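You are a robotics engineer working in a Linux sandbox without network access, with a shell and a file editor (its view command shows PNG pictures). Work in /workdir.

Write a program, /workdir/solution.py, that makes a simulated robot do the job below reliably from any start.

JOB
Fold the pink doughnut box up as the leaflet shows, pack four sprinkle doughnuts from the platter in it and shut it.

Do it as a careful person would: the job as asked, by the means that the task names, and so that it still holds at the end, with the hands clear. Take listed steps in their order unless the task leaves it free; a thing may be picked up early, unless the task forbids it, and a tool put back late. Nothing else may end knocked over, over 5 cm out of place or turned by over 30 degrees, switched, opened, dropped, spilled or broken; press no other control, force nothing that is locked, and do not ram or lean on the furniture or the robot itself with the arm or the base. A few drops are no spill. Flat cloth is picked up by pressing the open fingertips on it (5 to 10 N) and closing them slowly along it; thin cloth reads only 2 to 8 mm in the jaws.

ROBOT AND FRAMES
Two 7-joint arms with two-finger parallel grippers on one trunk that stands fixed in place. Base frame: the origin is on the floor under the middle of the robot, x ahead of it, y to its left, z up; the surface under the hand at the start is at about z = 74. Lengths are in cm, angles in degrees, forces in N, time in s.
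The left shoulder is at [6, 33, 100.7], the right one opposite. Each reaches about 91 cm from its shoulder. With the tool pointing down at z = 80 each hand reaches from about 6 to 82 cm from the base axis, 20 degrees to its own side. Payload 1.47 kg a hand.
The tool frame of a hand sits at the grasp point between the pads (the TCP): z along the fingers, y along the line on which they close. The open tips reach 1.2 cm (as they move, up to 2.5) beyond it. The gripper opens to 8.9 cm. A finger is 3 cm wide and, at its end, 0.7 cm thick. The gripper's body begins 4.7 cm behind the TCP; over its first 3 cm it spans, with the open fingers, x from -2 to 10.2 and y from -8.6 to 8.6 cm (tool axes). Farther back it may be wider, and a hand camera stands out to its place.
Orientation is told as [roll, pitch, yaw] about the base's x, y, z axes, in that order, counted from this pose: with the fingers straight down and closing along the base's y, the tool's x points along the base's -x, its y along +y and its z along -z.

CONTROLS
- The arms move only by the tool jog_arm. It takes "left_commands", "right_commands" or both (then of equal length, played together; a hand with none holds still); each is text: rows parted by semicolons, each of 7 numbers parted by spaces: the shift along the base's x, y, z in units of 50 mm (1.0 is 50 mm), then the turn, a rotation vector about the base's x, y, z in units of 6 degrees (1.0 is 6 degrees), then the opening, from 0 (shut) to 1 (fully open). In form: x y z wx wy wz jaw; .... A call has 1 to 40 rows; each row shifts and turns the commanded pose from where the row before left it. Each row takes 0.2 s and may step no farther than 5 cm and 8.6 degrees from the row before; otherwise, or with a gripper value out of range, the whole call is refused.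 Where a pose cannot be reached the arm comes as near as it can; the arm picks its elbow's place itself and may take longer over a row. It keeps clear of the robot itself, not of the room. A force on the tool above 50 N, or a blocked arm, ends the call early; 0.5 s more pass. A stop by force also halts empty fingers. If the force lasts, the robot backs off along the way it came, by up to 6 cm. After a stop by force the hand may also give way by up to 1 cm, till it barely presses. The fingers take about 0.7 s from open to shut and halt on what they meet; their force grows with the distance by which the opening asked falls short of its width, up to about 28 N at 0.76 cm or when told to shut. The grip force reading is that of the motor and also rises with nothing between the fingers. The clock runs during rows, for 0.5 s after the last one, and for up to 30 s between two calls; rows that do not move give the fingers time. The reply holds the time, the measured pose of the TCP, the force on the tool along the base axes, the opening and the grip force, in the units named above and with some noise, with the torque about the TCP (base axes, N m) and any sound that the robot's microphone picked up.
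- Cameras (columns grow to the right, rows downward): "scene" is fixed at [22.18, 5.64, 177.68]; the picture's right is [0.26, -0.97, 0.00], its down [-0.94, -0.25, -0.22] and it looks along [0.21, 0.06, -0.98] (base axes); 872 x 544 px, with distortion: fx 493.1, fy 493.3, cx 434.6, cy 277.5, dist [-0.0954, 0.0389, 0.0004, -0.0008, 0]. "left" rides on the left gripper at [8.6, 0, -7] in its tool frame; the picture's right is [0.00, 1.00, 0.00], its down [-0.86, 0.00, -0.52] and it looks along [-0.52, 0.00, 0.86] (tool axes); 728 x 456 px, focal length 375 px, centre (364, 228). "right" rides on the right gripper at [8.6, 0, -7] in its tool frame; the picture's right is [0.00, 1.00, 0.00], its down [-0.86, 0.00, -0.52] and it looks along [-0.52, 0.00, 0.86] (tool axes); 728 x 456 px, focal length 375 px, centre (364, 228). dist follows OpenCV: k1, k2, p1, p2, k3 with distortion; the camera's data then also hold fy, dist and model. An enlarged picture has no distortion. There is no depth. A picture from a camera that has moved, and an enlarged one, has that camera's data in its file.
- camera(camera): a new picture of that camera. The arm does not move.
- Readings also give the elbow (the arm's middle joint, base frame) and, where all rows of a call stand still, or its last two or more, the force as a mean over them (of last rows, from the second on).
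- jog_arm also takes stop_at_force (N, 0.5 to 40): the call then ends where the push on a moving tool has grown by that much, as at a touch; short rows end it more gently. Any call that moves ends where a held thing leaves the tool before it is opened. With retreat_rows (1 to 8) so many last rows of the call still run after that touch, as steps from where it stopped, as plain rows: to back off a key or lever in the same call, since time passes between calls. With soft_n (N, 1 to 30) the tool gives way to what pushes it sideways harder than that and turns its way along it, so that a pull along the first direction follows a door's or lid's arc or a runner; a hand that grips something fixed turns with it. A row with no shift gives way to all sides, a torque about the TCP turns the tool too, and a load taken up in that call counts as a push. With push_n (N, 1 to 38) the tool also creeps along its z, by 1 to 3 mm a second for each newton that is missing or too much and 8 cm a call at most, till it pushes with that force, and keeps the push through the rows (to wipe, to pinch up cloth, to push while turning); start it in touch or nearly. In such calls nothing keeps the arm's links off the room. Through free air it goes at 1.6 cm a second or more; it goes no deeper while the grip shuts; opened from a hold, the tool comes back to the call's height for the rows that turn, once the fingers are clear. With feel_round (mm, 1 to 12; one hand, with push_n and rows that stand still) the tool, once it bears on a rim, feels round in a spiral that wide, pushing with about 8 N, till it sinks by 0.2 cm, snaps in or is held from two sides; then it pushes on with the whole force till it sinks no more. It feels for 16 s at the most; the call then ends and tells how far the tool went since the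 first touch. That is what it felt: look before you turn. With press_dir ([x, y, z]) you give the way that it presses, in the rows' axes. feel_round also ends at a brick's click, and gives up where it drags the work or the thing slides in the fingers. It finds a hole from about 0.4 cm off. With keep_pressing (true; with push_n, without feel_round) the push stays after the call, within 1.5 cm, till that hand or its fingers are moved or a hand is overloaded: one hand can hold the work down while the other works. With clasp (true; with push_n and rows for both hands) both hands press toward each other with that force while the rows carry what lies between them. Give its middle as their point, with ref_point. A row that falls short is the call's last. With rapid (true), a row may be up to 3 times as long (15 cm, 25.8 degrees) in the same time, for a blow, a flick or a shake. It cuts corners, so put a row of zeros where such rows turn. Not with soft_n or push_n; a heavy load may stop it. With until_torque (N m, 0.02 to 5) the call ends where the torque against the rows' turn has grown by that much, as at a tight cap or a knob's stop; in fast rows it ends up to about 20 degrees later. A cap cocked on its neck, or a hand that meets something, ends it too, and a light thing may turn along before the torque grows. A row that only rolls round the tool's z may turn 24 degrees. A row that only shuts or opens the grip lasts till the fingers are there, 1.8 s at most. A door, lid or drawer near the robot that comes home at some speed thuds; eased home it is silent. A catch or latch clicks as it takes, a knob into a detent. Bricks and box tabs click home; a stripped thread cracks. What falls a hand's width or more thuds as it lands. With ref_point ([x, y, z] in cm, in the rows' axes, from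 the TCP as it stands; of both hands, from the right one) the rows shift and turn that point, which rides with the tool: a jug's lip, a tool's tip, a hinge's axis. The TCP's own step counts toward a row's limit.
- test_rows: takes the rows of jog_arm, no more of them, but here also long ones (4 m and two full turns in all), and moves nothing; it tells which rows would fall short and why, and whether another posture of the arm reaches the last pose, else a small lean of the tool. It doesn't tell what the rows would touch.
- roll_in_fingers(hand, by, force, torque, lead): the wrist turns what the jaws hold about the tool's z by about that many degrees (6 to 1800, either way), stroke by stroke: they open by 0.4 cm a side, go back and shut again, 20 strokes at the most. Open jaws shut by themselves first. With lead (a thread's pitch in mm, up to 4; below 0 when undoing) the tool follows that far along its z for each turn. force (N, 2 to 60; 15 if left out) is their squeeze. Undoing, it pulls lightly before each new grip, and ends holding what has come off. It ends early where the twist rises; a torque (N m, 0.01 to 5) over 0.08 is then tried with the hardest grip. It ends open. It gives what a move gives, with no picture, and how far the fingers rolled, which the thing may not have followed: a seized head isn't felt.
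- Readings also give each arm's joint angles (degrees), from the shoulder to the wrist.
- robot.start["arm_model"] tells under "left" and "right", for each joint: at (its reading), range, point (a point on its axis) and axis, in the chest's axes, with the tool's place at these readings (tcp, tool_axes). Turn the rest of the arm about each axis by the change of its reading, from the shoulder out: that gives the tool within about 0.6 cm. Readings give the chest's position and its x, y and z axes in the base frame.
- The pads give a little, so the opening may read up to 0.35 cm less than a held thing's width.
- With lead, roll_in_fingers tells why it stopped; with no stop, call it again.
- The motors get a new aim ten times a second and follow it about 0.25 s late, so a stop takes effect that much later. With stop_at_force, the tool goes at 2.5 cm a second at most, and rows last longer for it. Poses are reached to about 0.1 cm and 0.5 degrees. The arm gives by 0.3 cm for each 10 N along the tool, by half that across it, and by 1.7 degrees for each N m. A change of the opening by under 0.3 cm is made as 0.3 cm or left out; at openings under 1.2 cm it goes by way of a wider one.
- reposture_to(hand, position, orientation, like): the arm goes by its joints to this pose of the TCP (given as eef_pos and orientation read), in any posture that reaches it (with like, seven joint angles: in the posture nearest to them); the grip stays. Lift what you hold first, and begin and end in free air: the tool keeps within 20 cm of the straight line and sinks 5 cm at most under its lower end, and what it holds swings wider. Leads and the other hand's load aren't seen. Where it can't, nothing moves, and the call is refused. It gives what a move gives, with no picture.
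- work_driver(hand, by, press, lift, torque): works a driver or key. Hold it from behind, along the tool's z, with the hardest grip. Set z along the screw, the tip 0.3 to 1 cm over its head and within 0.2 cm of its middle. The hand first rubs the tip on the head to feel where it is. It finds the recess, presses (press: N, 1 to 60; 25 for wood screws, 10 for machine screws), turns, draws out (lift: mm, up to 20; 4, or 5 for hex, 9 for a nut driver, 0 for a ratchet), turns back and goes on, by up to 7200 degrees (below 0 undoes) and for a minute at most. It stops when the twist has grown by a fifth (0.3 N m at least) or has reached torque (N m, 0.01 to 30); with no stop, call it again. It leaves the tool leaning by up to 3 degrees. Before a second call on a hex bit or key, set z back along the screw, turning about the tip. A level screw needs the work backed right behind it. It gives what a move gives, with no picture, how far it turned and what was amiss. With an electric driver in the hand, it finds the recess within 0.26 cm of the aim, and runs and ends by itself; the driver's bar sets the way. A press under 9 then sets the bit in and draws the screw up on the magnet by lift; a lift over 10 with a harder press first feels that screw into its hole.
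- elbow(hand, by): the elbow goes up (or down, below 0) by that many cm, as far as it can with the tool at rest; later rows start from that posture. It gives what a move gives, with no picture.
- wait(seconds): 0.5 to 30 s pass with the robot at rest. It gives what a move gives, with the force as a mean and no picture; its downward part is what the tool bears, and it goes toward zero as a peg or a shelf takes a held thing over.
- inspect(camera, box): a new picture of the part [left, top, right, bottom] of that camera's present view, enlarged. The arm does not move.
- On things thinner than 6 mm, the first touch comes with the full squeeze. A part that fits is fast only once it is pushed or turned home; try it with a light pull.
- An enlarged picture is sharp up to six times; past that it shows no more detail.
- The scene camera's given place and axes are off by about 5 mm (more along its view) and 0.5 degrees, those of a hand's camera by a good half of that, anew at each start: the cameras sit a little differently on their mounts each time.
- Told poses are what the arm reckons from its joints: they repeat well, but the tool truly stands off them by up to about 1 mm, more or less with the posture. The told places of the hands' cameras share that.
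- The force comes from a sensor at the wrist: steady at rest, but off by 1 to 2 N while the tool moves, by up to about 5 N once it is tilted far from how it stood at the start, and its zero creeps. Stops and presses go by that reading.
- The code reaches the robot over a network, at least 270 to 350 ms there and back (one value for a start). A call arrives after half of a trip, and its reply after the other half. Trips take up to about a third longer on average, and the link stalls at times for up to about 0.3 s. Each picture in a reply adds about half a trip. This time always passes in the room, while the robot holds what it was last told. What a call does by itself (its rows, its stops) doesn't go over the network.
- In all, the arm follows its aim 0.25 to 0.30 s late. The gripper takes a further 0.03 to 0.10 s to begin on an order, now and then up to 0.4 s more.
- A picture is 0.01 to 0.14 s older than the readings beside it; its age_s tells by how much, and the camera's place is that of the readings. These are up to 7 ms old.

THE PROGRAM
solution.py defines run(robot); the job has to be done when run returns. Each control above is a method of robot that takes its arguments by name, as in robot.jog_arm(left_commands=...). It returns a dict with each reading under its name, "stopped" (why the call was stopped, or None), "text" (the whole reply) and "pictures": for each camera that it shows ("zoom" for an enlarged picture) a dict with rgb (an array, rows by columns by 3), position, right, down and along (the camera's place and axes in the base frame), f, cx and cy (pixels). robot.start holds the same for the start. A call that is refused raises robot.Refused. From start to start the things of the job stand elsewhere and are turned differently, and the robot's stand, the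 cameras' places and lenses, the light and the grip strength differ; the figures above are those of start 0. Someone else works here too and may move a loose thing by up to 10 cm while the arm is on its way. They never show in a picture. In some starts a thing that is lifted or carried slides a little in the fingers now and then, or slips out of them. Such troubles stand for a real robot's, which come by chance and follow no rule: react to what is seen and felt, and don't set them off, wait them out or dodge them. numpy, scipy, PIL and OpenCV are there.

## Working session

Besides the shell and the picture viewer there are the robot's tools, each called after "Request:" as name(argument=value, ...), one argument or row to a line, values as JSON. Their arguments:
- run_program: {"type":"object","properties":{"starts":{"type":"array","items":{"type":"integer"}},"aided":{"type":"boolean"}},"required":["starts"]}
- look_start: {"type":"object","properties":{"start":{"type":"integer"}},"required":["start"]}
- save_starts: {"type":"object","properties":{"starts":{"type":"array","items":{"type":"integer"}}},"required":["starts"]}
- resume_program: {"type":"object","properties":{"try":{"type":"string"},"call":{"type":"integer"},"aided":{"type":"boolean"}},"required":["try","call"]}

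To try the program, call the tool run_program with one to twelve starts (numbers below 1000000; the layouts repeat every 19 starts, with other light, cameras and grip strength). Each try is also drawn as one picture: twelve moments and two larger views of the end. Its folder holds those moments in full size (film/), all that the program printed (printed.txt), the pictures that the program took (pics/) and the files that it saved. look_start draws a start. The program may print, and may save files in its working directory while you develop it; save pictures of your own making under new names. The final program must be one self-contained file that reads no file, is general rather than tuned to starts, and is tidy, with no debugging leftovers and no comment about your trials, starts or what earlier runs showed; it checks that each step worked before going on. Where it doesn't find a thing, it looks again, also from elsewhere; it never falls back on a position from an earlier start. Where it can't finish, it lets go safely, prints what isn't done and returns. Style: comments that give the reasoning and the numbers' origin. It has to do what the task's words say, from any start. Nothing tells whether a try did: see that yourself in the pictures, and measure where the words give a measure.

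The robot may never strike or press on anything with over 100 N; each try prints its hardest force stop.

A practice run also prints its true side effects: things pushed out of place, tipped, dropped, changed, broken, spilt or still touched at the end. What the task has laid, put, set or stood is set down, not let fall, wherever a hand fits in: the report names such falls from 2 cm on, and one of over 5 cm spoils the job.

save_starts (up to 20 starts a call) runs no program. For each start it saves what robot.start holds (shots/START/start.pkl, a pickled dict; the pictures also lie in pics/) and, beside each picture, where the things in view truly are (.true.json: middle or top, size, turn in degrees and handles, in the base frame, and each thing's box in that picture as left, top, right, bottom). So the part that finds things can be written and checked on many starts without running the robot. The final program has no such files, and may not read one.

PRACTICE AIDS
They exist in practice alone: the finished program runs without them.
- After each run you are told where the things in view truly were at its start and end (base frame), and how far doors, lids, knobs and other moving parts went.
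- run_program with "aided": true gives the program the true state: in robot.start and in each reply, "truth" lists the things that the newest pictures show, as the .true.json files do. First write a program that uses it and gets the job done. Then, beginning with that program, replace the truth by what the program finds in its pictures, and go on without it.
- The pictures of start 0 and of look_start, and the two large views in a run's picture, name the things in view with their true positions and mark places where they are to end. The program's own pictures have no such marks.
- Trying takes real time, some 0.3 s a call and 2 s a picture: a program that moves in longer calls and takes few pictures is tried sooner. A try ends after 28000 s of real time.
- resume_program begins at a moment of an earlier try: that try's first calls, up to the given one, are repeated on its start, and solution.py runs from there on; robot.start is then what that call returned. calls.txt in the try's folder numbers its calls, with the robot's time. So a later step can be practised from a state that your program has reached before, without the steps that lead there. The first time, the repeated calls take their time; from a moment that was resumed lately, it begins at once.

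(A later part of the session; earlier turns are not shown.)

Request:
run_program(
  starts=[110,98,95,96,97,99,100,101,102,103,104,105],
  aided=false,
)

```text
start 110: the program ran to its end; ended at 1158 s after 460 calls; force stops 0; side effects: none; picture: runs/075_start110/film.png
truly, at the start (base frame, cm): pink doughnut box middle [50.9, 18.0, 74.1], turned 40.0 degrees; sprinkle doughnut middle [55.9, -10.7, 75.7], turned 78.0 degrees; pink doughnut box inside top [50.8, 18.2, 74.3], turned 40.0 degrees; sprinkle doughnut middle [59.5, -17.6, 75.7], turned 148.0 degrees; sprinkle doughnut middle [49.0, -14.3, 75.7], turned -62.0 degrees; sprinkle doughnut middle [52.7, -21.3, 75.7], turned 8.0 degrees; pink doughnut box left side middle [43.0, 11.5, 74.1], turned to 0.0 degrees (shut 90.0, open 0.0); pink doughnut box left back ear middle [36.2, 19.8, 74.1], turned to 0.0 degrees (shut 90.0, open 0.0); pink doughnut box back wall middle [44.0, 26.3, 74.1], turned to -0.0 degrees (shut 90.0, open 0.0); pink doughnut box left front ear middle [49.8, 3.3, 74.1], turned to -0.0 degrees (shut 90.0, open 0.0); platter middle [54.3, -16.0, 74.9], turned -62.0 degrees; pink doughnut box front wall middle [57.7, 9.8, 74.1], turned to -0.0 degrees (shut 90.0, open 0.0); pink doughnut box right side middle [58.7, 24.5, 74.1], turned to -0.0 degrees (shut 90.0, open 0.0); pink doughnut box left lid wing middle [30.3, 28.6, 74.1], turned to 0.0 degrees (shut 90.0, open 0.0); pink doughnut box right back ear middle [51.9, 32.8, 74.1], turned to 0.0 degrees (shut 90.0, open 0.0); pink doughnut box lid middle [37.5, 34.2, 74.1], turned to -0.0 degrees (shut 90.0, open 0.0)
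truly, at the end (base frame, cm): pink doughnut box middle [49.1, 10.9, 74.2], turned -5.0 degrees; platter middle [54.3, -16.0, 74.9], turned -62.0 degrees
truly, parts that move: pink doughnut box left side turns from 90 (shut) to 0 (open) degrees: 0 at the start, 0 to 161 on the way, 90 at the end; pink doughnut box left back ear turns from 90 (shut) to 0 (open) degrees: 0 at the start, -78.3 to 90 on the way, 90 at the end; pink doughnut box back wall turns from 90 (shut) to 0 (open) degrees: -0 at the start, -0.1 to 90.5 on the way, 90.5 at the end; pink doughnut box left front ear turns from 90 (shut) to 0 (open) degrees: -0 at the start, -78.3 to 91.5 on the way, 89.6 at the end; pink doughnut box front wall turns from 90 (shut) to 0 (open) degrees: -0 at the start, -0 to 90.5 on the way, 89.4 at the end; pink doughnut box right side turns from 90 (shut) to 0 (open) degrees: -0 at the start, -0 to 161.6 on the way, 90.3 at the end; pink doughnut box left lid wing turns from 90 (shut) to 0 (open) degrees: 0 at the start, 0 to 171.2 on the way, 90.7 at the end; pink doughnut box right back ear turns from 90 (shut) to 0 (open) degrees: 0 at the start, -78.9 to 90 on the way, 90 at the end
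The box is folded, packed and shut.

start 98: the program ran to its end; ended at 1029 s after 412 calls; force stops 0; side effects: none; picture: runs/075_start98/film.png
truly, at the start (base frame, cm): pink doughnut box middle [44.5, 15.9, 74.1], turned 9.0 degrees; sprinkle doughnut middle [40.2, -16.9, 75.7], turned -81.0 degrees; pink doughnut box inside top [44.5, 16.1, 74.3], turned 9.0 degrees; sprinkle doughnut middle [50.7, -20.0, 75.7], turned -11.0 degrees; sprinkle doughnut middle [43.9, -23.6, 75.7], turned 59.0 degrees; sprinkle doughnut middle [47.1, -13.1, 75.7], turned -151.0 degrees; pink doughnut box left side middle [34.5, 14.3, 74.1], turned to -0.0 degrees (shut 90.0, open 0.0); pink doughnut box back wall middle [42.9, 26.5, 74.1], turned to -0.0 degrees (shut 90.0, open 0.0); pink doughnut box right side middle [54.6, 17.5, 74.1], turned to -0.0 degrees (shut 90.0, open 0.0); pink doughnut box front wall middle [46.2, 5.3, 74.1], turned to -0.0 degrees (shut 90.0, open 0.0); pink doughnut box left back ear middle [32.8, 24.9, 74.1], turned to 0.0 degrees (shut 90.0, open 0.0); pink doughnut box right back ear middle [53.0, 28.1, 74.1], turned to 0.0 degrees (shut 90.0, open 0.0); pink doughnut box wall top middle [46.7, 2.5, 74.1], turned to -0.0 degrees (shut 90.0, open 0.0); pink doughnut box left front ear middle [36.1, 3.7, 74.1], turned to -0.0 degrees (shut 90.0, open 0.0); pink doughnut box right front ear middle [56.3, 6.9, 74.1], turned to -0.0 degrees (shut 90.0, open 0.0); pink doughnut box inner wall middle [47.1, -0.3, 74.1], turned to 0.0 degrees (shut 90.0, open 0.0)
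truly, at the end (base frame, cm): pink doughnut box middle [44.5, 15.1, 74.2], turned -1.0 degrees; platter middle [45.5, -18.4, 74.9], turned -151.0 degrees
truly, parts that move: pink doughnut box left side turns from 90 (shut) to 0 (open) degrees: -0 at the start, -0 to 161 on the way, 89.9 at the end; pink doughnut box back wall turns from 90 (shut) to 0 (open) degrees: -0 at the start, -0.1 to 90.5 on the way, 90.5 at the end; pink doughnut box right side turns from 90 (shut) to 0 (open) degrees: -0 at the start, -0 to 161.6 on the way, 90 at the end; pink doughnut box front wall turns from 90 (shut) to 0 (open) degrees: -0 at the start, -0.5 to 90.5 on the way, 89.4 at the end; pink doughnut box left back ear turns from 90 (shut) to 0 (open) degrees: 0 at the start, -78 to 90.1 on the way, 90.1 at the end; pink doughnut box right back ear turns from 90 (shut) to 0 (open) degrees: 0 at the start, -78.9 to 90.1 on the way, 90.1 at the end; pink doughnut box wall top turns from 90 (shut) to 0 (open) degrees: -0 at the start, -0 to 98.2 on the way, 87.6 at the end; pink doughnut box left front ear turns from 90 (shut) to 0 (open) degrees: -0 at the start, -78.1 to 90.4 on the way, 89.6 at the end
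The box is folded, packed and shut.

start 95: the program ran to its end; ended at 1062 s after 427 calls; force stops 0; side effects: none; picture: runs/075_start95/film.png
truly, at the start (base frame, cm): pink doughnut box middle [50.6, 16.0, 74.1], turned 2.0 degrees; sprinkle doughnut middle [38.3, -13.2, 75.7], turned -12.0 degrees; pink doughnut box inside top [50.6, 16.2, 74.3], turned 2.0 degrees; sprinkle doughnut middle [49.2, -12.8, 75.7], turned 138.0 degrees; sprinkle doughnut middle [43.4, -7.5, 75.7], turned -152.0 degrees; sprinkle doughnut middle [43.9, -18.5, 75.7], turned -82.0 degrees; pink doughnut box left side middle [40.4, 15.6, 74.1], turned to -0.0 degrees (shut 90.0, open 0.0); pink doughnut box left back ear middle [40.0, 26.3, 74.1], turned to 0.0 degrees (shut 90.0, open 0.0); pink doughnut box back wall middle [50.2, 26.7, 74.1], turned to -0.0 degrees (shut 90.0, open 0.0); pink doughnut box left front ear middle [40.9, 4.8, 74.1], turned to -0.0 degrees (shut 90.0, open 0.0); pink doughnut box front wall middle [51.1, 5.3, 74.1], turned to -0.0 degrees (shut 90.0, open 0.0); pink doughnut box wall top middle [51.2, 2.4, 74.1], turned to -0.0 degrees (shut 90.0, open 0.0); pink doughnut box right side middle [60.8, 16.4, 74.1], turned to -0.0 degrees (shut 90.0, open 0.0); pink doughnut box left lid wing middle [40.6, 36.9, 74.1], turned to 0.0 degrees (shut 90.0, open 0.0); pink doughnut box right back ear middle [60.4, 27.1, 74.1], turned to 0.0 degrees (shut 90.0, open 0.0); pink doughnut box lid middle [49.8, 36.9, 74.1], turned to 0.0 degrees (shut 90.0, open 0.0)
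truly, at the end (base frame, cm): platter middle [43.7, -13.0, 74.9], turned 138.0 degrees
truly, parts that move: pink doughnut box left side turns from 90 (shut) to 0 (open) degrees: -0 at the start, -0 to 161.1 on the way, 90 at the end; pink doughnut box left back ear turns from 90 (shut) to 0 (open) degrees: 0 at the start, -78.5 to 90.1 on the way, 90.1 at the end; pink doughnut box back wall turns from 90 (shut) to 0 (open) degrees: -0 at the start, -0.1 to 90.5 on the way, 90.5 at the end; pink doughnut box left front ear turns from 90 (shut) to 0 (open) degrees: -0 at the start, -78.6 to 90.1 on the way, 89.6 at the end; pink doughnut box front wall turns from 90 (shut) to 0 (open) degrees: -0 at the start, -0 to 90.5 on the way, 89.4 at the end; pink doughnut box wall top turns from 90 (shut) to 0 (open) degrees: -0 at the start, -0 to 98.1 on the way, 91.4 at the end; pink doughnut box right side turns from 90 (shut) to 0 (open) degrees: -0 at the start, -0 to 161.6 on the way, 90 at the end; pink doughnut box left lid wing turns from 90 (shut) to 0 (open) degrees: 0 at the start, 0 to 172 on the way, 91.9 at the end
The box is folded, packed and shut.

start 96: the program ran to its end; ended at 1111 s after 430 calls; force stops 0; side effects: none; picture: runs/075_start96/film.png
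truly, at the start (base frame, cm): pink doughnut box middle [45.6, 20.7, 74.1], turned 28.0 degrees; sprinkle doughnut middle [56.5, -17.3, 75.7], turned 31.0 degrees; pink doughnut box inside top [45.5, 20.8, 74.3], turned 28.0 degrees; sprinkle doughnut middle [59.3, -6.7, 75.7], turned -119.0 degrees; sprinkle doughnut middle [63.3, -13.3, 75.7], turned 101.0 degrees; sprinkle doughnut middle [52.6, -10.6, 75.7], turned 171.0 degrees; platter middle [57.9, -12.0, 74.9], turned 31.0 degrees; pink doughnut box left side middle [36.6, 15.8, 74.1], turned to -0.0 degrees (shut 90.0, open 0.0); pink doughnut box back wall middle [40.5, 30.1, 74.1], turned to -0.0 degrees (shut 90.0, open 0.0); pink doughnut box front wall middle [50.7, 11.2, 74.1], turned to -0.0 degrees (shut 90.0, open 0.0); pink doughnut box left back ear middle [31.5, 25.2, 74.1], turned to 0.0 degrees (shut 90.0, open 0.0); pink doughnut box left front ear middle [41.7, 6.4, 74.1], turned to -0.0 degrees (shut 90.0, open 0.0); pink doughnut box right side middle [54.6, 25.5, 74.1], turned to -0.0 degrees (shut 90.0, open 0.0); pink doughnut box wall top middle [52.0, 8.7, 74.1], turned to -0.0 degrees (shut 90.0, open 0.0); pink doughnut box inner wall middle [53.4, 6.2, 74.1], turned to -0.0 degrees (shut 90.0, open 0.0); pink doughnut box right back ear middle [49.5, 34.9, 74.1], turned to 0.0 degrees (shut 90.0, open 0.0)
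truly, at the end (base frame, cm): pink doughnut box middle [45.8, 14.9, 74.2], turned -1.0 degrees; platter middle [57.9, -12.0, 74.9], turned 31.0 degrees
truly, parts that move: pink doughnut box left side turns from 90 (shut) to 0 (open) degrees: -0 at the start, -0 to 161.1 on the way, 90 at the end; pink doughnut box back wall turns from 90 (shut) to 0 (open) degrees: -0 at the start, -0.2 to 90.5 on the way, 90.5 at the end; pink doughnut box front wall turns from 90 (shut) to 0 (open) degrees: -0 at the start, -0.1 to 90.5 on the way, 89.4 at the end; pink doughnut box left back ear turns from 90 (shut) to 0 (open) degrees: 0 at the start, -78.5 to 90.1 on the way, 90.1 at the end; pink doughnut box left front ear turns from 90 (shut) to 0 (open) degrees: -0 at the start, -78.5 to 90.2 on the way, 89.6 at the end; pink doughnut box right side turns from 90 (shut) to 0 (open) degrees: -0 at the start, -0 to 161.6 on the way, 90.1 at the end; pink doughnut box wall top turns from 90 (shut) to 0 (open) degrees: -0 at the start, -0 to 98 on the way, 90.5 at the end; pink doughnut box inner wall turns from 90 (shut) to 0 (open) degrees: -0 at the start, -0 to 108.8 on the way, 88.7 at the end
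The box is folded, packed and shut.

start 97: the program ran to its end; ended at 957 s after 383 calls; force stops 0; side effects: none; picture: runs/075_start97/film.png
truly, at the start (base frame, cm): pink doughnut box middle [36.8, 15.8, 74.1], turned -30.0 degrees; sprinkle doughnut middle [46.7, -21.6, 75.7], turned -104.0 degrees; pink doughnut box inside top [36.9, 16.0, 74.3], turned -30.0 degrees; sprinkle doughnut middle [52.3, -26.9, 75.7], turned 116.0 degrees; sprinkle doughnut middle [41.3, -27.1, 75.7], turned -174.0 degrees; sprinkle doughnut middle [46.7, -32.6, 75.7], turned 46.0 degrees; pink doughnut box right side middle [45.7, 10.7, 74.1], turned to -0.0 degrees (shut 90.0, open 0.0); pink doughnut box right back ear middle [51.0, 19.9, 74.1], turned to 0.0 degrees (shut 90.0, open 0.0); pink doughnut box right front ear middle [40.2, 1.4, 74.2], turned to -0.0 degrees (shut 90.0, open 0.0); platter middle [46.7, -27.0, 74.9], turned 46.0 degrees; pink doughnut box back wall middle [42.3, 25.1, 74.1], turned to 0.0 degrees (shut 90.0, open 0.0); pink doughnut box front wall middle [31.4, 6.6, 74.2], turned to -0.0 degrees (shut 90.0, open 0.0); leaflet middle [69.1, 17.0, 87.3], turned -91.0 degrees; pink doughnut box wall top middle [30.0, 4.1, 74.2], turned to -0.0 degrees (shut 90.0, open 0.0); pink doughnut box inner wall middle [28.5, 1.6, 74.2], turned to -0.0 degrees (shut 90.0, open 0.0); pink doughnut box left side middle [28.0, 21.0, 74.1], turned to -0.0 degrees (shut 90.0, open 0.0)
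truly, at the end (base frame, cm): platter middle [46.7, -27.0, 74.9], turned 46.0 degrees
truly, parts that move: pink doughnut box right side turns from 90 (shut) to 0 (open) degrees: -0 at the start, -0 to 161.4 on the way, 90 at the end; pink doughnut box right back ear turns from 90 (shut) to 0 (open) degrees: 0 at the start, -78.9 to 90.2 on the way, 90.1 at the end; pink doughnut box right front ear turns from 90 (shut) to 0 (open) degrees: -0 at the start, -78.9 to 90.3 on the way, 89.6 at the end; pink doughnut box back wall turns from 90 (shut) to 0 (open) degrees: 0 at the start, -0.1 to 90.6 on the way, 90.5 at the end; pink doughnut box front wall turns from 90 (shut) to 0 (open) degrees: -0 at the start, -0 to 90.5 on the way, 89.4 at the end; pink doughnut box wall top turns from 90 (shut) to 0 (open) degrees: -0 at the start, -0 to 97.9 on the way, 90.3 at the end; pink doughnut box inner wall turns from 90 (shut) to 0 (open) degrees: -0 at the start, -0 to 109.5 on the way, 88.9 at the end; pink doughnut box left side turns from 90 (shut) to 0 (open) degrees: -0 at the start, -0 to 161.2 on the way, 89.9 at the end
The box is folded, packed and shut.

start 99: the program ran to its end; ended at 999 s after 401 calls; force stops 0; side effects: none; picture: runs/075_start99/film.png
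truly, at the start (base frame, cm): pink doughnut box middle [66.8, 22.6, 74.1], turned -8.0 degrees; sprinkle doughnut middle [64.6, -19.9, 75.7], turned 90.0 degrees; pink doughnut box inside top [66.8, 22.7, 74.3], turned -8.0 degrees; sprinkle doughnut middle [63.6, -30.9, 75.7], turned 20.0 degrees; sprinkle doughnut middle [69.5, -25.9, 75.7], turned 160.0 degrees; sprinkle doughnut middle [58.6, -24.8, 75.7], turned -50.0 degrees; platter middle [64.1, -25.3, 74.9], turned -50.0 degrees; pink doughnut box left front ear middle [55.2, 13.3, 74.1], turned to -0.0 degrees (shut 90.0, open 0.0); pink doughnut box left side middle [56.6, 24.0, 74.1], turned to -0.0 degrees (shut 90.0, open 0.0); pink doughnut box inner wall middle [64.5, 6.2, 74.1], turned to 0.0 degrees (shut 90.0, open 0.0); pink doughnut box wall top middle [64.9, 9.1, 74.1], turned to -0.0 degrees (shut 90.0, open 0.0); pink doughnut box front wall middle [65.3, 11.9, 74.1], turned to -0.0 degrees (shut 90.0, open 0.0)
truly, at the end (base frame, cm): platter middle [64.1, -25.3, 74.9], turned -50.0 degrees
truly, parts that move: pink doughnut box left front ear turns from 90 (shut) to 0 (open) degrees: -0 at the start, -78 to 90.4 on the way, 89.6 at the end; pink doughnut box left side turns from 90 (shut) to 0 (open) degrees: -0 at the start, -0 to 160.9 on the way, 90 at the end; pink doughnut box inner wall turns from 90 (shut) to 0 (open) degrees: 0 at the start, 0 to 108.7 on the way, 88.2 at the end; pink doughnut box wall top turns from 90 (shut) to 0 (open) degrees: -0 at the start, -0 to 97.8 on the way, 91 at the end; pink doughnut box front wall turns from 90 (shut) to 0 (open) degrees: -0 at the start, -0.1 to 90.5 on the way, 89.4 at the end; pink doughnut box left back ear turns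 from 90 (shut) to 0 (open) degrees: 0 at the start, -77.9 to 90.1 on the way, 90.1 at the end; pink doughnut box back wall turns from 90 (shut) to 0 (open) degrees: -0 at the start, -0.1 to 90.5 on the way, 90.5 at the end; pink doughnut box left lid wing turns from 90 (shut) to 0 (open) degrees: 0 at the start, 0 to 172 on the way, 92.1 at the end
The box is folded, packed and shut.

start 100: the program ran to its end; ended at 973 s after 384 calls; force stops 0; side effects: none; picture: runs/075_start100/film.png
truly, at the start (base frame, cm): pink doughnut box middle [44.6, 11.7, 74.1], turned 23.0 degrees; sprinkle doughnut middle [50.2, -19.8, 75.7], turned -107.0 degrees; pink doughnut box inside top [44.5, 11.8, 74.3], turned 23.0 degrees; sprinkle doughnut middle [49.6, -30.8, 75.7], turned 43.0 degrees; sprinkle doughnut middle [44.4, -25.0, 75.7], turned -177.0 degrees; sprinkle doughnut middle [55.4, -25.4, 75.7], turned 113.0 degrees; platter middle [49.9, -25.2, 74.9], turned 43.0 degrees; pink doughnut box left side middle [35.2, 7.7, 74.1], turned to -0.0 degrees (shut 90.0, open 0.0); pink doughnut box left back ear middle [31.0, 17.5, 74.1], turned to 0.0 degrees (shut 90.0, open 0.0); pink doughnut box back wall middle [40.4, 21.5, 74.1], turned to -0.0 degrees (shut 90.0, open 0.0); pink doughnut box left front ear middle [39.4, -2.2, 74.1], turned to -0.0 degrees (shut 90.0, open 0.0); pink doughnut box front wall middle [48.8, 1.8, 74.1], turned to -0.0 degrees (shut 90.0, open 0.0); pink doughnut box wall top middle [49.9, -0.9, 74.1], turned to -0.0 degrees (shut 90.0, open 0.0); pink doughnut box right side middle [54.0, 15.6, 74.1], turned to -0.0 degrees (shut 90.0, open 0.0); pink doughnut box inner wall middle [51.0, -3.5, 74.1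], turned to 0.0 degrees (shut 90.0, open 0.0); pink doughnut box right back ear middle [49.8, 25.5, 74.1], turned to 0.0 degrees (shut 90.0, open 0.0)
truly, at the end (base frame, cm): pink doughnut box middle [44.3, 11.7, 74.2], turned 0.0 degrees; platter middle [49.9, -25.2, 74.9], turned 43.0 degrees
truly, parts that move: pink doughnut box left side turns from 90 (shut) to 0 (open) degrees: -0 at the start, -0 to 161.2 on the way, 89.9 at the end; pink doughnut box left back ear turns from 90 (shut) to 0 (open) degrees: 0 at the start, -78.8 to 90.1 on the way, 90.1 at the end; pink doughnut box back wall turns from 90 (shut) to 0 (open) degrees: -0 at the start, -0.1 to 90.5 on the way, 90.5 at the end; pink doughnut box left front ear turns from 90 (shut) to 0 (open) degrees: -0 at the start, -78.8 to 90.3 on the way, 89.6 at the end; pink doughnut box front wall turns from 90 (shut) to 0 (open) degrees: -0 at the start, -0.1 to 90.5 on the way, 89.4 at the end; pink doughnut box wall top turns from 90 (shut) to 0 (open) degrees: -0 at the start, -0 to 98.2 on the way, 91.5 at the end; pink doughnut box right side turns from 90 (shut) to 0 (open) degrees: -0 at the start, -0 to 161.7 on the way, 90 at the end; pink doughnut box inner wall turns from 90 (shut) to 0 (open) degrees: 0 at the start, 0 to 99.8 on the way, 87.7 at the end
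The box is folded, packed and shut.

start 101: the program ran to its end; ended at 986 s after 386 calls; force stops 0; side effects: none; picture: runs/075_start101/film.png
truly, at the start (base frame, cm): pink doughnut box middle [49.6, 26.7, 74.1], turned 4.0 degrees; sprinkle doughnut middle [52.7, -5.4, 75.7], turned 84.0 degrees; pink doughnut box inside top [49.6, 26.9, 74.3], turned 4.0 degrees; sprinkle doughnut middle [50.6, -16.2, 75.7], turned 14.0 degrees; sprinkle doughnut middle [46.2, -9.6, 75.7], turned -56.0 degrees; sprinkle doughnut middle [57.0, -11.9, 75.7], turned 154.0 degrees; pink doughnut box left side middle [39.4, 26.1, 74.1], turned to -0.0 degrees (shut 90.0, open 0.0); pink doughnut box left front ear middle [40.1, 15.4, 74.1], turned to -0.0 degrees (shut 90.0, open 0.0); pink doughnut box front wall middle [50.3, 16.0, 74.1], turned to -0.0 degrees (shut 90.0, open 0.0); pink doughnut box left back ear middle [38.7, 36.8, 74.1], turned to 0.0 degrees (shut 90.0, open 0.0); pink doughnut box wall top middle [50.4, 13.2, 74.1], turned to -0.0 degrees (shut 90.0, open 0.0); pink doughnut box inner wall middle [50.6, 10.3, 74.1], turned to 0.0 degrees (shut 90.0, open 0.0); pink doughnut box back wall middle [48.9, 37.5, 74.1], turned to -0.0 degrees (shut 90.0, open 0.0); platter middle [51.6, -10.8, 74.9], turned -56.0 degrees; pink doughnut box right side middle [59.8, 27.4, 74.1], turned to -0.0 degrees (shut 90.0, open 0.0); pink doughnut box right front ear middle [60.4, 16.7, 74.1], turned to -0.0 degrees (shut 90.0, open 0.0)
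truly, at the end (base frame, cm): platter middle [51.6, -10.8, 74.9], turned -56.0 degrees
truly, parts that move: pink doughnut box left side turns from 90 (shut) to 0 (open) degrees: -0 at the start, -0 to 161.1 on the way, 89.9 at the end; pink doughnut box left front ear turns from 90 (shut) to 0 (open) degrees: -0 at the start, -78.5 to 90.1 on the way, 89.6 at the end; pink doughnut box front wall turns from 90 (shut) to 0 (open) degrees: -0 at the start, -0.1 to 90.5 on the way, 89.4 at the end; pink doughnut box left back ear turns from 90 (shut) to 0 (open) degrees: 0 at the start, -78.5 to 90 on the way, 90 at the end; pink doughnut box wall top turns from 90 (shut) to 0 (open) degrees: -0 at the start, -0 to 97.7 on the way, 89.2 at the end; pink doughnut box inner wall turns from 90 (shut) to 0 (open) degrees: 0 at the start, 0 to 109 on the way, 90 at the end; pink doughnut box back wall turns from 90 (shut) to 0 (open) degrees: -0 at the start, -0.4 to 90.5 on the way, 90.4 at the end; pink doughnut box right side turns from 90 (shut) to 0 (open) degrees: -0 at the start, -0 to 161.6 on the way, 90 at the end
The box is folded, packed and shut.

start 102: the program ran to its end; ended at 1220 s after 474 calls; force stops 0; side effects: none; picture: runs/075_start102/film.png
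truly, at the start (base frame, cm): pink doughnut box middle [45.6, 14.4, 74.1], turned 17.0 degrees; sprinkle doughnut middle [47.9, -38.8, 75.7], turned 103.0 degrees; pink doughnut box inside top [45.5, 14.6, 74.3], turned 17.0 degrees; sprinkle doughnut middle [50.3, -31.4, 75.7], turned 33.0 degrees; sprinkle doughnut middle [40.5, -36.6, 75.7], turned -37.0 degrees; sprinkle doughnut middle [42.9, -29.0, 75.7], turned -107.0 degrees; pink doughnut box inner wall middle [50.3, -1.3, 74.1], turned to 0.0 degrees (shut 90.0, open 0.0); pink doughnut box wall top middle [49.5, 1.4, 74.1], turned to -0.0 degrees (shut 90.0, open 0.0); pink doughnut box front wall middle [48.7, 4.2, 74.1], turned to -0.0 degrees (shut 90.0, open 0.0); pink doughnut box right front ear middle [58.4, 7.1, 74.1], turned to -0.0 degrees (shut 90.0, open 0.0); pink doughnut box left front ear middle [38.9, 1.2, 74.1], turned to -0.0 degrees (shut 90.0, open 0.0); leaflet middle [78.9, -3.5, 87.3], turned -72.0 degrees; pink doughnut box right side middle [55.3, 17.4, 74.1], turned to -0.0 degrees (shut 90.0, open 0.0); platter middle [45.4, -34.0, 74.9], turned -107.0 degrees; pink doughnut box left side middle [35.8, 11.5, 74.1], turned to -0.0 degrees (shut 90.0, open 0.0); pink doughnut box back wall middle [42.4, 24.7, 74.1], turned to -0.0 degrees (shut 90.0, open 0.0)
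truly, at the end (base frame, cm): pink doughnut box inside top [46.8, 4.3, 74.3], turned -2.0 degrees; platter middle [45.4, -34.0, 74.9], turned -107.0 degrees; pink doughnut box wall top middle [46.5, -3.7, 79.3], turned to 88.6 degrees (shut 90.0, open 0.0); pink doughnut box front wall middle [46.5, -4.0, 76.7], turned to 89.4 degrees (shut 90.0, open 0.0)
truly, parts that move: pink doughnut box inner wall turns from 90 (shut) to 0 (open) degrees: 0 at the start, 0 to 109.3 on the way, 90.6 at the end; pink doughnut box wall top turns from 90 (shut) to 0 (open) degrees: -0 at the start, -0 to 97.9 on the way, 88.6 at the end; pink doughnut box front wall turns from 90 (shut) to 0 (open) degrees: -0 at the start, -0.1 to 90.5 on the way, 89.4 at the end; pink doughnut box right front ear turns from 90 (shut) to 0 (open) degrees: -0 at the start, -78.9 to 90.3 on the way, 89.6 at the end; pink doughnut box left front ear turns from 90 (shut) to 0 (open) degrees: -0 at the start, -77.6 to 91.5 on the way, 89.6 at the end; pink doughnut box right side turns from 90 (shut) to 0 (open) degrees: -0 at the start, -0 to 161.6 on the way, 90 at the end; pink doughnut box left side turns from 90 (shut) to 0 (open) degrees: -0 at the start, -0 to 160.8 on the way, 90 at the end; pink doughnut box back wall turns from 90 (shut) to 0 (open) degrees: -0 at the start, -0.1 to 90.5 on the way, 89.2 at the end
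The box is folded, packed and shut.

start 103: the program ran to its end; ended at 1282 s after 500 calls; force stops 0; side effects: none; picture: runs/075_start103/film.png
truly, at the start (base frame, cm): pink doughnut box middle [43.2, 29.8, 74.1], turned -21.0 degrees; sprinkle doughnut middle [39.3, 1.6, 75.7], turned -58.0 degrees; pink doughnut box inside top [43.3, 29.9, 74.3], turned -21.0 degrees; sprinkle doughnut middle [39.5, -6.1, 75.7], turned -128.0 degrees; sprinkle doughnut middle [47.2, -6.0, 75.7], turned 92.0 degrees; sprinkle doughnut middle [47.0, 1.9, 75.7], turned 162.0 degrees; pink doughnut box back wall middle [47.1, 39.8, 74.1], turned to -0.0 degrees (shut 90.0, open 0.0); pink doughnut box right back ear middle [56.6, 36.0, 74.1], turned to 0.0 degrees (shut 90.0, open 0.0); pink doughnut box right side middle [52.7, 26.1, 74.1], turned to -0.0 degrees (shut 90.0, open 0.0); platter middle [43.2, -2.1, 74.9], turned 92.0 degrees; pink doughnut box lid middle [50.8, 49.3, 74.1], turned to 0.0 degrees (shut 90.0, open 0.0); pink doughnut box right lid wing middle [59.4, 46.3, 74.1], turned to 0.0 degrees (shut 90.0, open 0.0); pink doughnut box left back ear middle [37.6, 43.4, 74.1], turned to 0.0 degrees (shut 90.0, open 0.0); leaflet middle [75.0, 28.7, 87.3], turned -102.0 degrees; pink doughnut box left side middle [33.7, 33.5, 74.1], turned to -0.0 degrees (shut 90.0, open 0.0); pink doughnut box front wall middle [39.3, 19.8, 74.1], turned to -0.0 degrees (shut 90.0, open 0.0)
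truly, at the end (base frame, cm): pink doughnut box inside top [42.8, 17.7, 74.3], turned -1.0 degrees; platter middle [43.2, -2.1, 74.9], turned 92.0 degrees
truly, parts that move: pink doughnut box back wall turns from 90 (shut) to 0 (open) degrees: -0 at the start, -0 to 90.5 on the way, 87.7 at the end; pink doughnut box right back ear turns from 90 (shut) to 0 (open) degrees: 0 at the start, -78.9 to 90 on the way, 90 at the end; pink doughnut box right side turns from 90 (shut) to 0 (open) degrees: -0 at the start, -0 to 161.6 on the way, 90.6 at the end; pink doughnut box lid turns from 90 (shut) to 0 (open) degrees: 0 at the start, 0 to 94.8 on the way, 94.8 at the end; pink doughnut box right lid wing turns from 90 (shut) to 0 (open) degrees: 0 at the start, 0 to 172 on the way, 91.6 at the end; pink doughnut box left back ear turns from 90 (shut) to 0 (open) degrees: 0 at the start, -78.5 to 90 on the way, 89.5 at the end; pink doughnut box left side turns from 90 (shut) to 0 (open) degrees: -0 at the start, -0 to 161.1 on the way, 89.9 at the end; pink doughnut box front wall turns from 90 (shut) to 0 (open) degrees: -0 at the start, -0.7 to 90.5 on the way, 89.4 at the end
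The box is folded, packed and shut.

start 104: the program ran to its end; ended at 989 s after 399 calls; force stops 0; side effects: none; picture: runs/075_start104/film.png
truly, at the start (base frame, cm): pink doughnut box middle [50.6, 27.2, 74.1], turned -22.0 degrees; sprinkle doughnut middle [53.6, -11.8, 75.7], turned -99.0 degrees; pink doughnut box inside top [50.6, 27.4, 74.3], turned -22.0 degrees; sprinkle doughnut middle [48.6, -17.7, 75.7], turned -169.0 degrees; sprinkle doughnut middle [59.6, -16.6, 75.7], turned 121.0 degrees; sprinkle doughnut middle [54.6, -22.7, 75.7], turned 51.0 degrees; platter middle [54.0, -17.2, 74.9], turned 51.0 degrees; pink doughnut box front wall middle [46.6, 17.2, 74.1], turned to -0.0 degrees (shut 90.0, open 0.0); pink doughnut box wall top middle [45.5, 14.6, 74.1], turned to -0.0 degrees (shut 90.0, open 0.0); pink doughnut box inner wall middle [44.4, 11.9, 74.1], turned to 0.0 degrees (shut 90.0, open 0.0); pink doughnut box left front ear middle [37.1, 21.0, 74.1], turned to -0.0 degrees (shut 90.0, open 0.0); pink doughnut box left side middle [41.1, 31.0, 74.1], turned to -0.0 degrees (shut 90.0, open 0.0); pink doughnut box right front ear middle [56.0, 13.4, 74.1], turned to -0.0 degrees (shut 90.0, open 0.0); pink doughnut box right side middle [60.0, 23.4, 74.1], turned to -0.0 degrees (shut 90.0, open 0.0); pink doughnut box back wall middle [54.6, 37.2, 74.1], turned to -0.0 degrees (shut 90.0, open 0.0); pink doughnut box left back ear middle [45.1, 40.9, 74.1], turned to 0.0 degrees (shut 90.0, open 0.0)
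truly, at the end (base frame, cm): platter middle [54.0, -17.2, 74.9], turned 51.0 degrees
truly, parts that move: pink doughnut box front wall turns from 90 (shut) to 0 (open) degrees: -0 at the start, -0 to 90.5 on the way, 89.4 at the end; pink doughnut box wall top turns from 90 (shut) to 0 (open) degrees: -0 at the start, -0 to 98.1 on the way, 89.8 at the end; pink doughnut box inner wall turns from 90 (shut) to 0 (open) degrees: 0 at the start, 0 to 108.1 on the way, 89.4 at the end; pink doughnut box left front ear turns from 90 (shut) to 0 (open) degrees: -0 at the start, -78.7 to 90.2 on the way, 89.6 at the end; pink doughnut box left side turns from 90 (shut) to 0 (open) degrees: -0 at the start, -0 to 161.1 on the way, 90 at the end; pink doughnut box right front ear turns from 90 (shut) to 0 (open) degrees: -0 at the start, -78.9 to 90.2 on the way, 89.6 at the end; pink doughnut box right side turns from 90 (shut) to 0 (open) degrees: -0 at the start, -0 to 161.6 on the way, 90 at the end; pink doughnut box back wall turns from 90 (shut) to 0 (open) degrees: -0 at the start, -0 to 90.5 on the way, 90.5 at the end
The box is folded, packed and shut.

start 105: the program ran to its end; ended at 1050 s after 412 calls; force stops 0; side effects: none; picture: runs/075_start105/film.png
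truly, at the start (base frame, cm): pink doughnut box middle [58.6, 4.8, 74.1], turned 37.0 degrees; sprinkle doughnut middle [48.9, -36.5, 75.7], turned -71.0 degrees; pink doughnut box inside top [58.5, 4.9, 74.3], turned 37.0 degrees; sprinkle doughnut middle [52.9, -29.9, 75.7], turned 149.0 degrees; sprinkle doughnut middle [46.1, -25.8, 75.7], turned -141.0 degrees; sprinkle doughnut middle [42.2, -32.5, 75.7], turned -1.0 degrees; platter middle [47.5, -31.2, 74.9], turned 149.0 degrees; pink doughnut box left back ear middle [44.0, 7.2, 74.1], turned to 0.0 degrees (shut 90.0, open 0.0); pink doughnut box left side middle [50.4, -1.4, 74.1], turned to -0.0 degrees (shut 90.0, open 0.0); pink doughnut box left lid wing middle [38.5, 16.2, 74.1], turned to 0.0 degrees (shut 90.0, open 0.0); pink doughnut box back wall middle [52.1, 13.3, 74.1], turned to -0.0 degrees (shut 90.0, open 0.0); pink doughnut box lid middle [46.0, 21.5, 74.1], turned to 0.0 degrees (shut 90.0, open 0.0); pink doughnut box left front ear middle [56.9, -10.0, 74.1], turned to -0.0 degrees (shut 90.0, open 0.0); pink doughnut box lid flap middle [40.1, 29.3, 74.1], turned to 0.0 degrees (shut 90.0, open 0.0); pink doughnut box front wall middle [65.1, -3.8, 74.1], turned to -0.0 degrees (shut 90.0, open 0.0); pink doughnut box right back ear middle [60.3, 19.4, 74.1], turned to 0.0 degrees (shut 90.0, open 0.0)
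truly, at the end (base frame, cm): platter middle [47.5, -31.2, 74.9], turned 149.0 degrees
truly, parts that move: pink doughnut box left back ear turns from 90 (shut) to 0 (open) degrees: 0 at the start, -78.7 to 90.1 on the way, 90.1 at the end; pink doughnut box left side turns from 90 (shut) to 0 (open) degrees: -0 at the start, -0 to 161.1 on the way, 89.9 at the end; pink doughnut box left lid wing turns from 90 (shut) to 0 (open) degrees: 0 at the start, 0 to 172 on the way, 92.4 at the end; pink doughnut box back wall turns from 90 (shut) to 0 (open) degrees: -0 at the start, -0.2 to 90.5 on the way, 90.5 at the end; pink doughnut box lid turns from 90 (shut) to 0 (open) degrees: 0 at the start, -0.6 to 92.4 on the way, 92.4 at the end; pink doughnut box left front ear turns from 90 (shut) to 0 (open) degrees: -0 at the start, -78.7 to 91.1 on the way, 89.6 at the end; pink doughnut box lid flap turns from 90 (shut) to 0 (open) degrees: 0 at the start, 0 to 126.7 on the way, 87.2 at the end; pink doughnut box front wall turns from 90 (shut) to 0 (open) degrees: -0 at the start, -0 to 90.5 on the way, 89.4 at the end
The box is folded, packed and shut.
```

```bash
cd /workdir; ls runs/075_start103 runs/075_start103/film; ls runs/075_start103/pics | wc -l; for s in 102 103 110; do cat runs/075_start$s/printed.txt; done; tail -n 75 runs/075_start103/calls.txt | cut -c1-110
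```

```text
runs/075_start103:
calls.txt
film
film.png
pics
printed.txt
solution.py

runs/075_start103/film:
00_0s.png
01_56s.png
02_105s.png
03_153s.png
04_219s.png
05_316s.png
06_401s.png
07_555s.png
08_762s.png
09_943s.png
10_1107s.png
11_1282s.png
306
The box is folded, packed and shut.
The box is folded, packed and shut.
The box is folded, packed and shut.
426 1092.8 s jog_arm
427 1100.6 s jog_arm
428 1107.3 s jog_arm
429 1109.9 s jog_arm
430 1112.0 s jog_arm
431 1114.5 s jog_arm
432 1115.0 s camera
433 1115.6 s camera
434 1119.7 s jog_arm
435 1124.3 s jog_arm
436 1127.2 s jog_arm
437 1128.7 s jog_arm
438 1130.8 s jog_arm
439 1133.6 s jog_arm
440 1135.9 s jog_arm
441 1142.3 s jog_arm
442 1142.6 s camera
443 1143.2 s camera
444 1151.0 s jog_arm
445 1152.5 s jog_arm
446 1152.9 s camera
447 1153.5 s camera
448 1155.1 s jog_arm
449 1161.0 s jog_arm
450 1162.7 s jog_arm
451 1164.3 s jog_arm
452 1168.4 s jog_arm
453 1168.8 s camera
454 1169.4 s camera
455 1177.1 s jog_arm
456 1178.7 s jog_arm
457 1179.0 s camera
458 1179.6 s camera
459 1181.3 s jog_arm
460 1187.2 s jog_arm
461 1188.9 s jog_arm
462 1190.4 s jog_arm
463 1194.5 s jog_arm
464 1194.9 s camera
465 1195.5 s camera
466 1203.1 s jog_arm
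467 1204.7 s jog_arm
468 1205.1 s camera
469 1205.6 s camera
470 1207.1 s jog_arm
471 1212.9 s jog_arm
472 1214.6 s jog_arm
473 1216.1 s jog_arm
474 1220.3 s jog_arm
475 1220.7 s camera
476 1221.3 s camera
477 1228.8 s jog_arm
478 1230.3 s jog_arm
479 1230.7 s camera
480 1231.2 s camera
481 1232.7 s jog_arm
482 1238.5 s jog_arm
483 1240.2 s jog_arm
484 1241.8 s jog_arm
485 1246.0 s jog_arm
486 1246.4 s camera
487 1246.9 s camera
488 1254.7 s jog_arm
489 1256.3 s jog_arm
490 1256.6 s camera
491 1257.3 s camera
492 1259.1 s jog_arm
493 1264.8 s jog_arm
494 1266.8 s jog_arm
495 1268.3 s jog_arm
496 1272.5 s jog_arm
497 1272.9 s camera
498 1273.4 s camera
499 1278.6 s jog_arm
500 1282.2 s jog_arm
```

View /workdir/runs/075_start103/film.png

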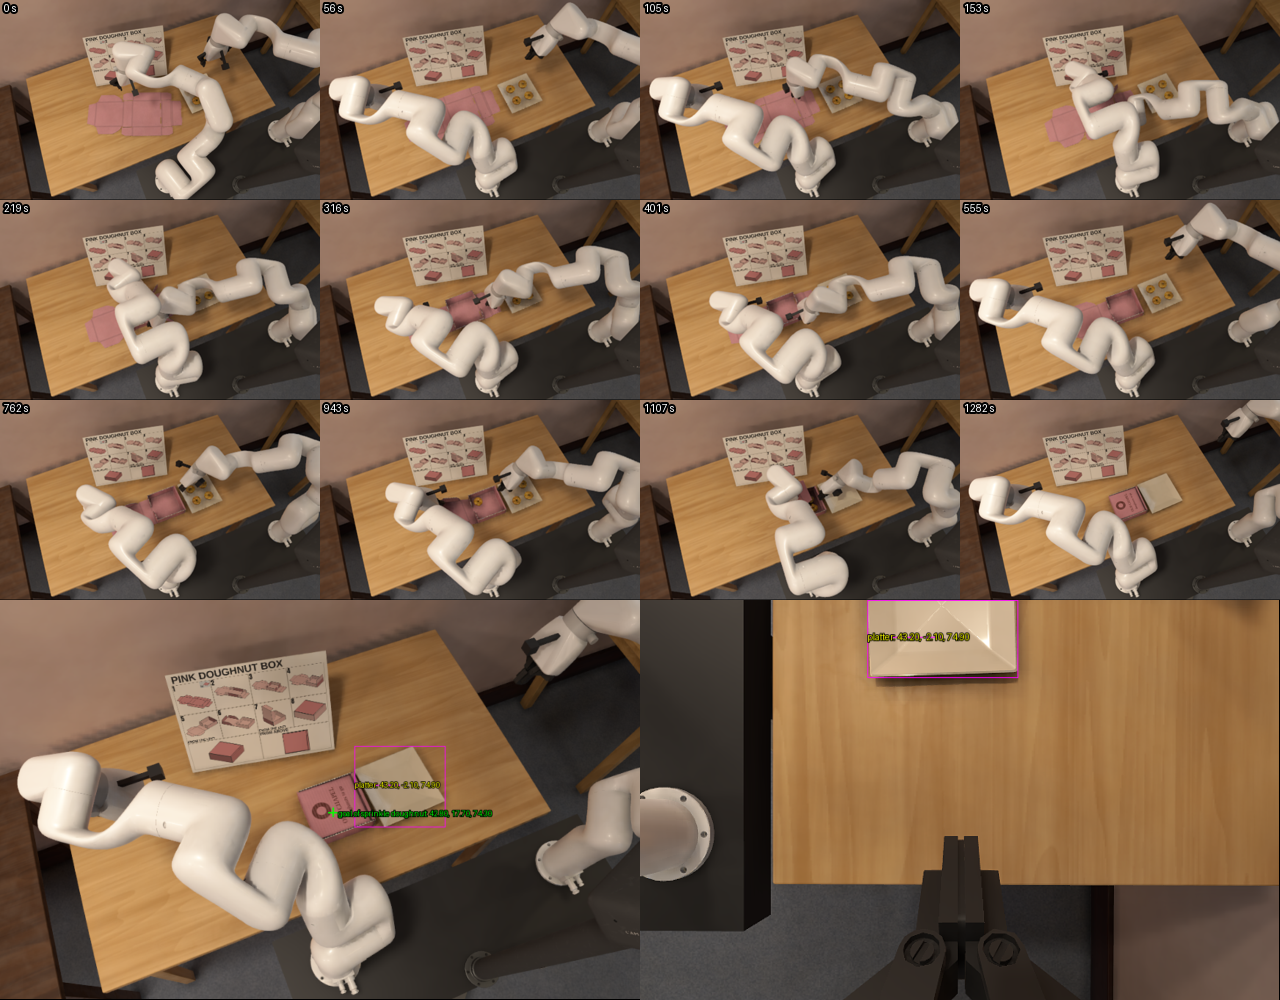

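```bash
cd /workdir && ls runs/075_start103/pics | tail -12; cat runs/075_start103/pics/$(ls runs/075_start103/pics | grep json | tail -1); tail -n 45 runs/075_start102/calls.txt | awk '{printf "%s:%s ",$1,$4}'; echo; tail -n 30 runs/075_start110/calls.txt | awk '{printf "%s:%s ",$1,$4}'; cat pt.py; python3 - <<'P'
from PIL import Image, ImageDraw
import glob
S=[95,96,97,98,99,100,101,102,103,104,105,110]
W=Image.new('RGB',(4*400,3*330))
for i,s in enumerate(S):
    f=sorted(glob.glob(f'/workdir/runs/075_start{s}/pics/*right.png'))[-1]
    im=Image.open(f).crop((164,0,564,330)); ImageDraw.Draw(im).text((5,5),str(s),fill='white')
    W.paste(im,(i%4*400,i//4*330))
W.save('/tmp/end.png')
P
```

```text
541_left.json
541_left.png
542_right.json
542_right.png
545_left.json
545_left.png
546_right.json
546_right.png
552_left.json
552_left.png
553_right.json
553_right.png
{"position": [42.48, 13.45, 101.55], "right": [1.0, -0.0085, 0.0042], "down": [-0.0085, -1.0, 0.0027], "along": [0.0042, -0.0028, -1.0], "f": 374.6, "cx": 364.0, "cy": 228.0, "age_s": 0.029}430:jog_arm 431:camera 432:jog_arm 433:camera 434:jog_arm 435:jog_arm 436:jog_arm 437:camera 438:jog_arm 439:camera 440:jog_arm 441:camera 442:camera 443:jog_arm 444:jog_arm 445:jog_arm 446:jog_arm 447:jog_arm 448:camera 449:camera 450:jog_arm 451:jog_arm 452:camera 453:camera 454:jog_arm 455:jog_arm 456:jog_arm 457:jog_arm 458:jog_arm 459:jog_arm 460:jog_arm 461:camera 462:camera 463:jog_arm 464:jog_arm 465:jog_arm 466:jog_arm 467:jog_arm 468:jog_arm 469:jog_arm 470:jog_arm 471:camera 472:camera 473:jog_arm 474:jog_arm 
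431:jog_arm 432:jog_arm 433:jog_arm 434:camera 435:camera 436:jog_arm 437:jog_arm 438:camera 439:camera 440:jog_arm 441:jog_arm 442:jog_arm 443:jog_arm 444:jog_arm 445:jog_arm 446:jog_arm 447:camera 448:camera 449:jog_arm 450:jog_arm 451:jog_arm 452:jog_arm 453:jog_arm 454:jog_arm 455:jog_arm 456:jog_arm 457:camera 458:camera 459:jog_arm 460:jog_arm import glob,pickle,json,sys
src=''.join(open(f).read() for f in sorted(glob.glob('/workdir/prog/[a-f]_*.py')))
exec(src)
np.set_printoptions(suppress=True,precision=1,linewidth=200)
def state(run,n):
    st=pickle.load(open(f'/workdir/runs/{run}/s{n:03d}.pkl','rb'))
    room=Room.__new__(Room); room.edge,room.distance=st['room']
    return Carton(st['place'],st['bends']),room
def views(run,ns,st=None):
    out=[]
    for n in ns:
        d=pickle.load(open(f'/workdir/runs/{run}/v{n:03d}.pkl','rb')); p=d['pic']; p['rgb']=cv2.imdecode(p['rgb'],1)
        v=View(d['hand'],p,st and st['wood'].get(d['hand'])); v.raw=p['rgb']; v.truth=d['truth']
        out.append(v.mount(st['mounts'][d['hand']]) if st else v)
    return out
def raw(run,n): return pickle.load(open(f'/workdir/runs/{run}/s{n:03d}.pkl','rb'))
```

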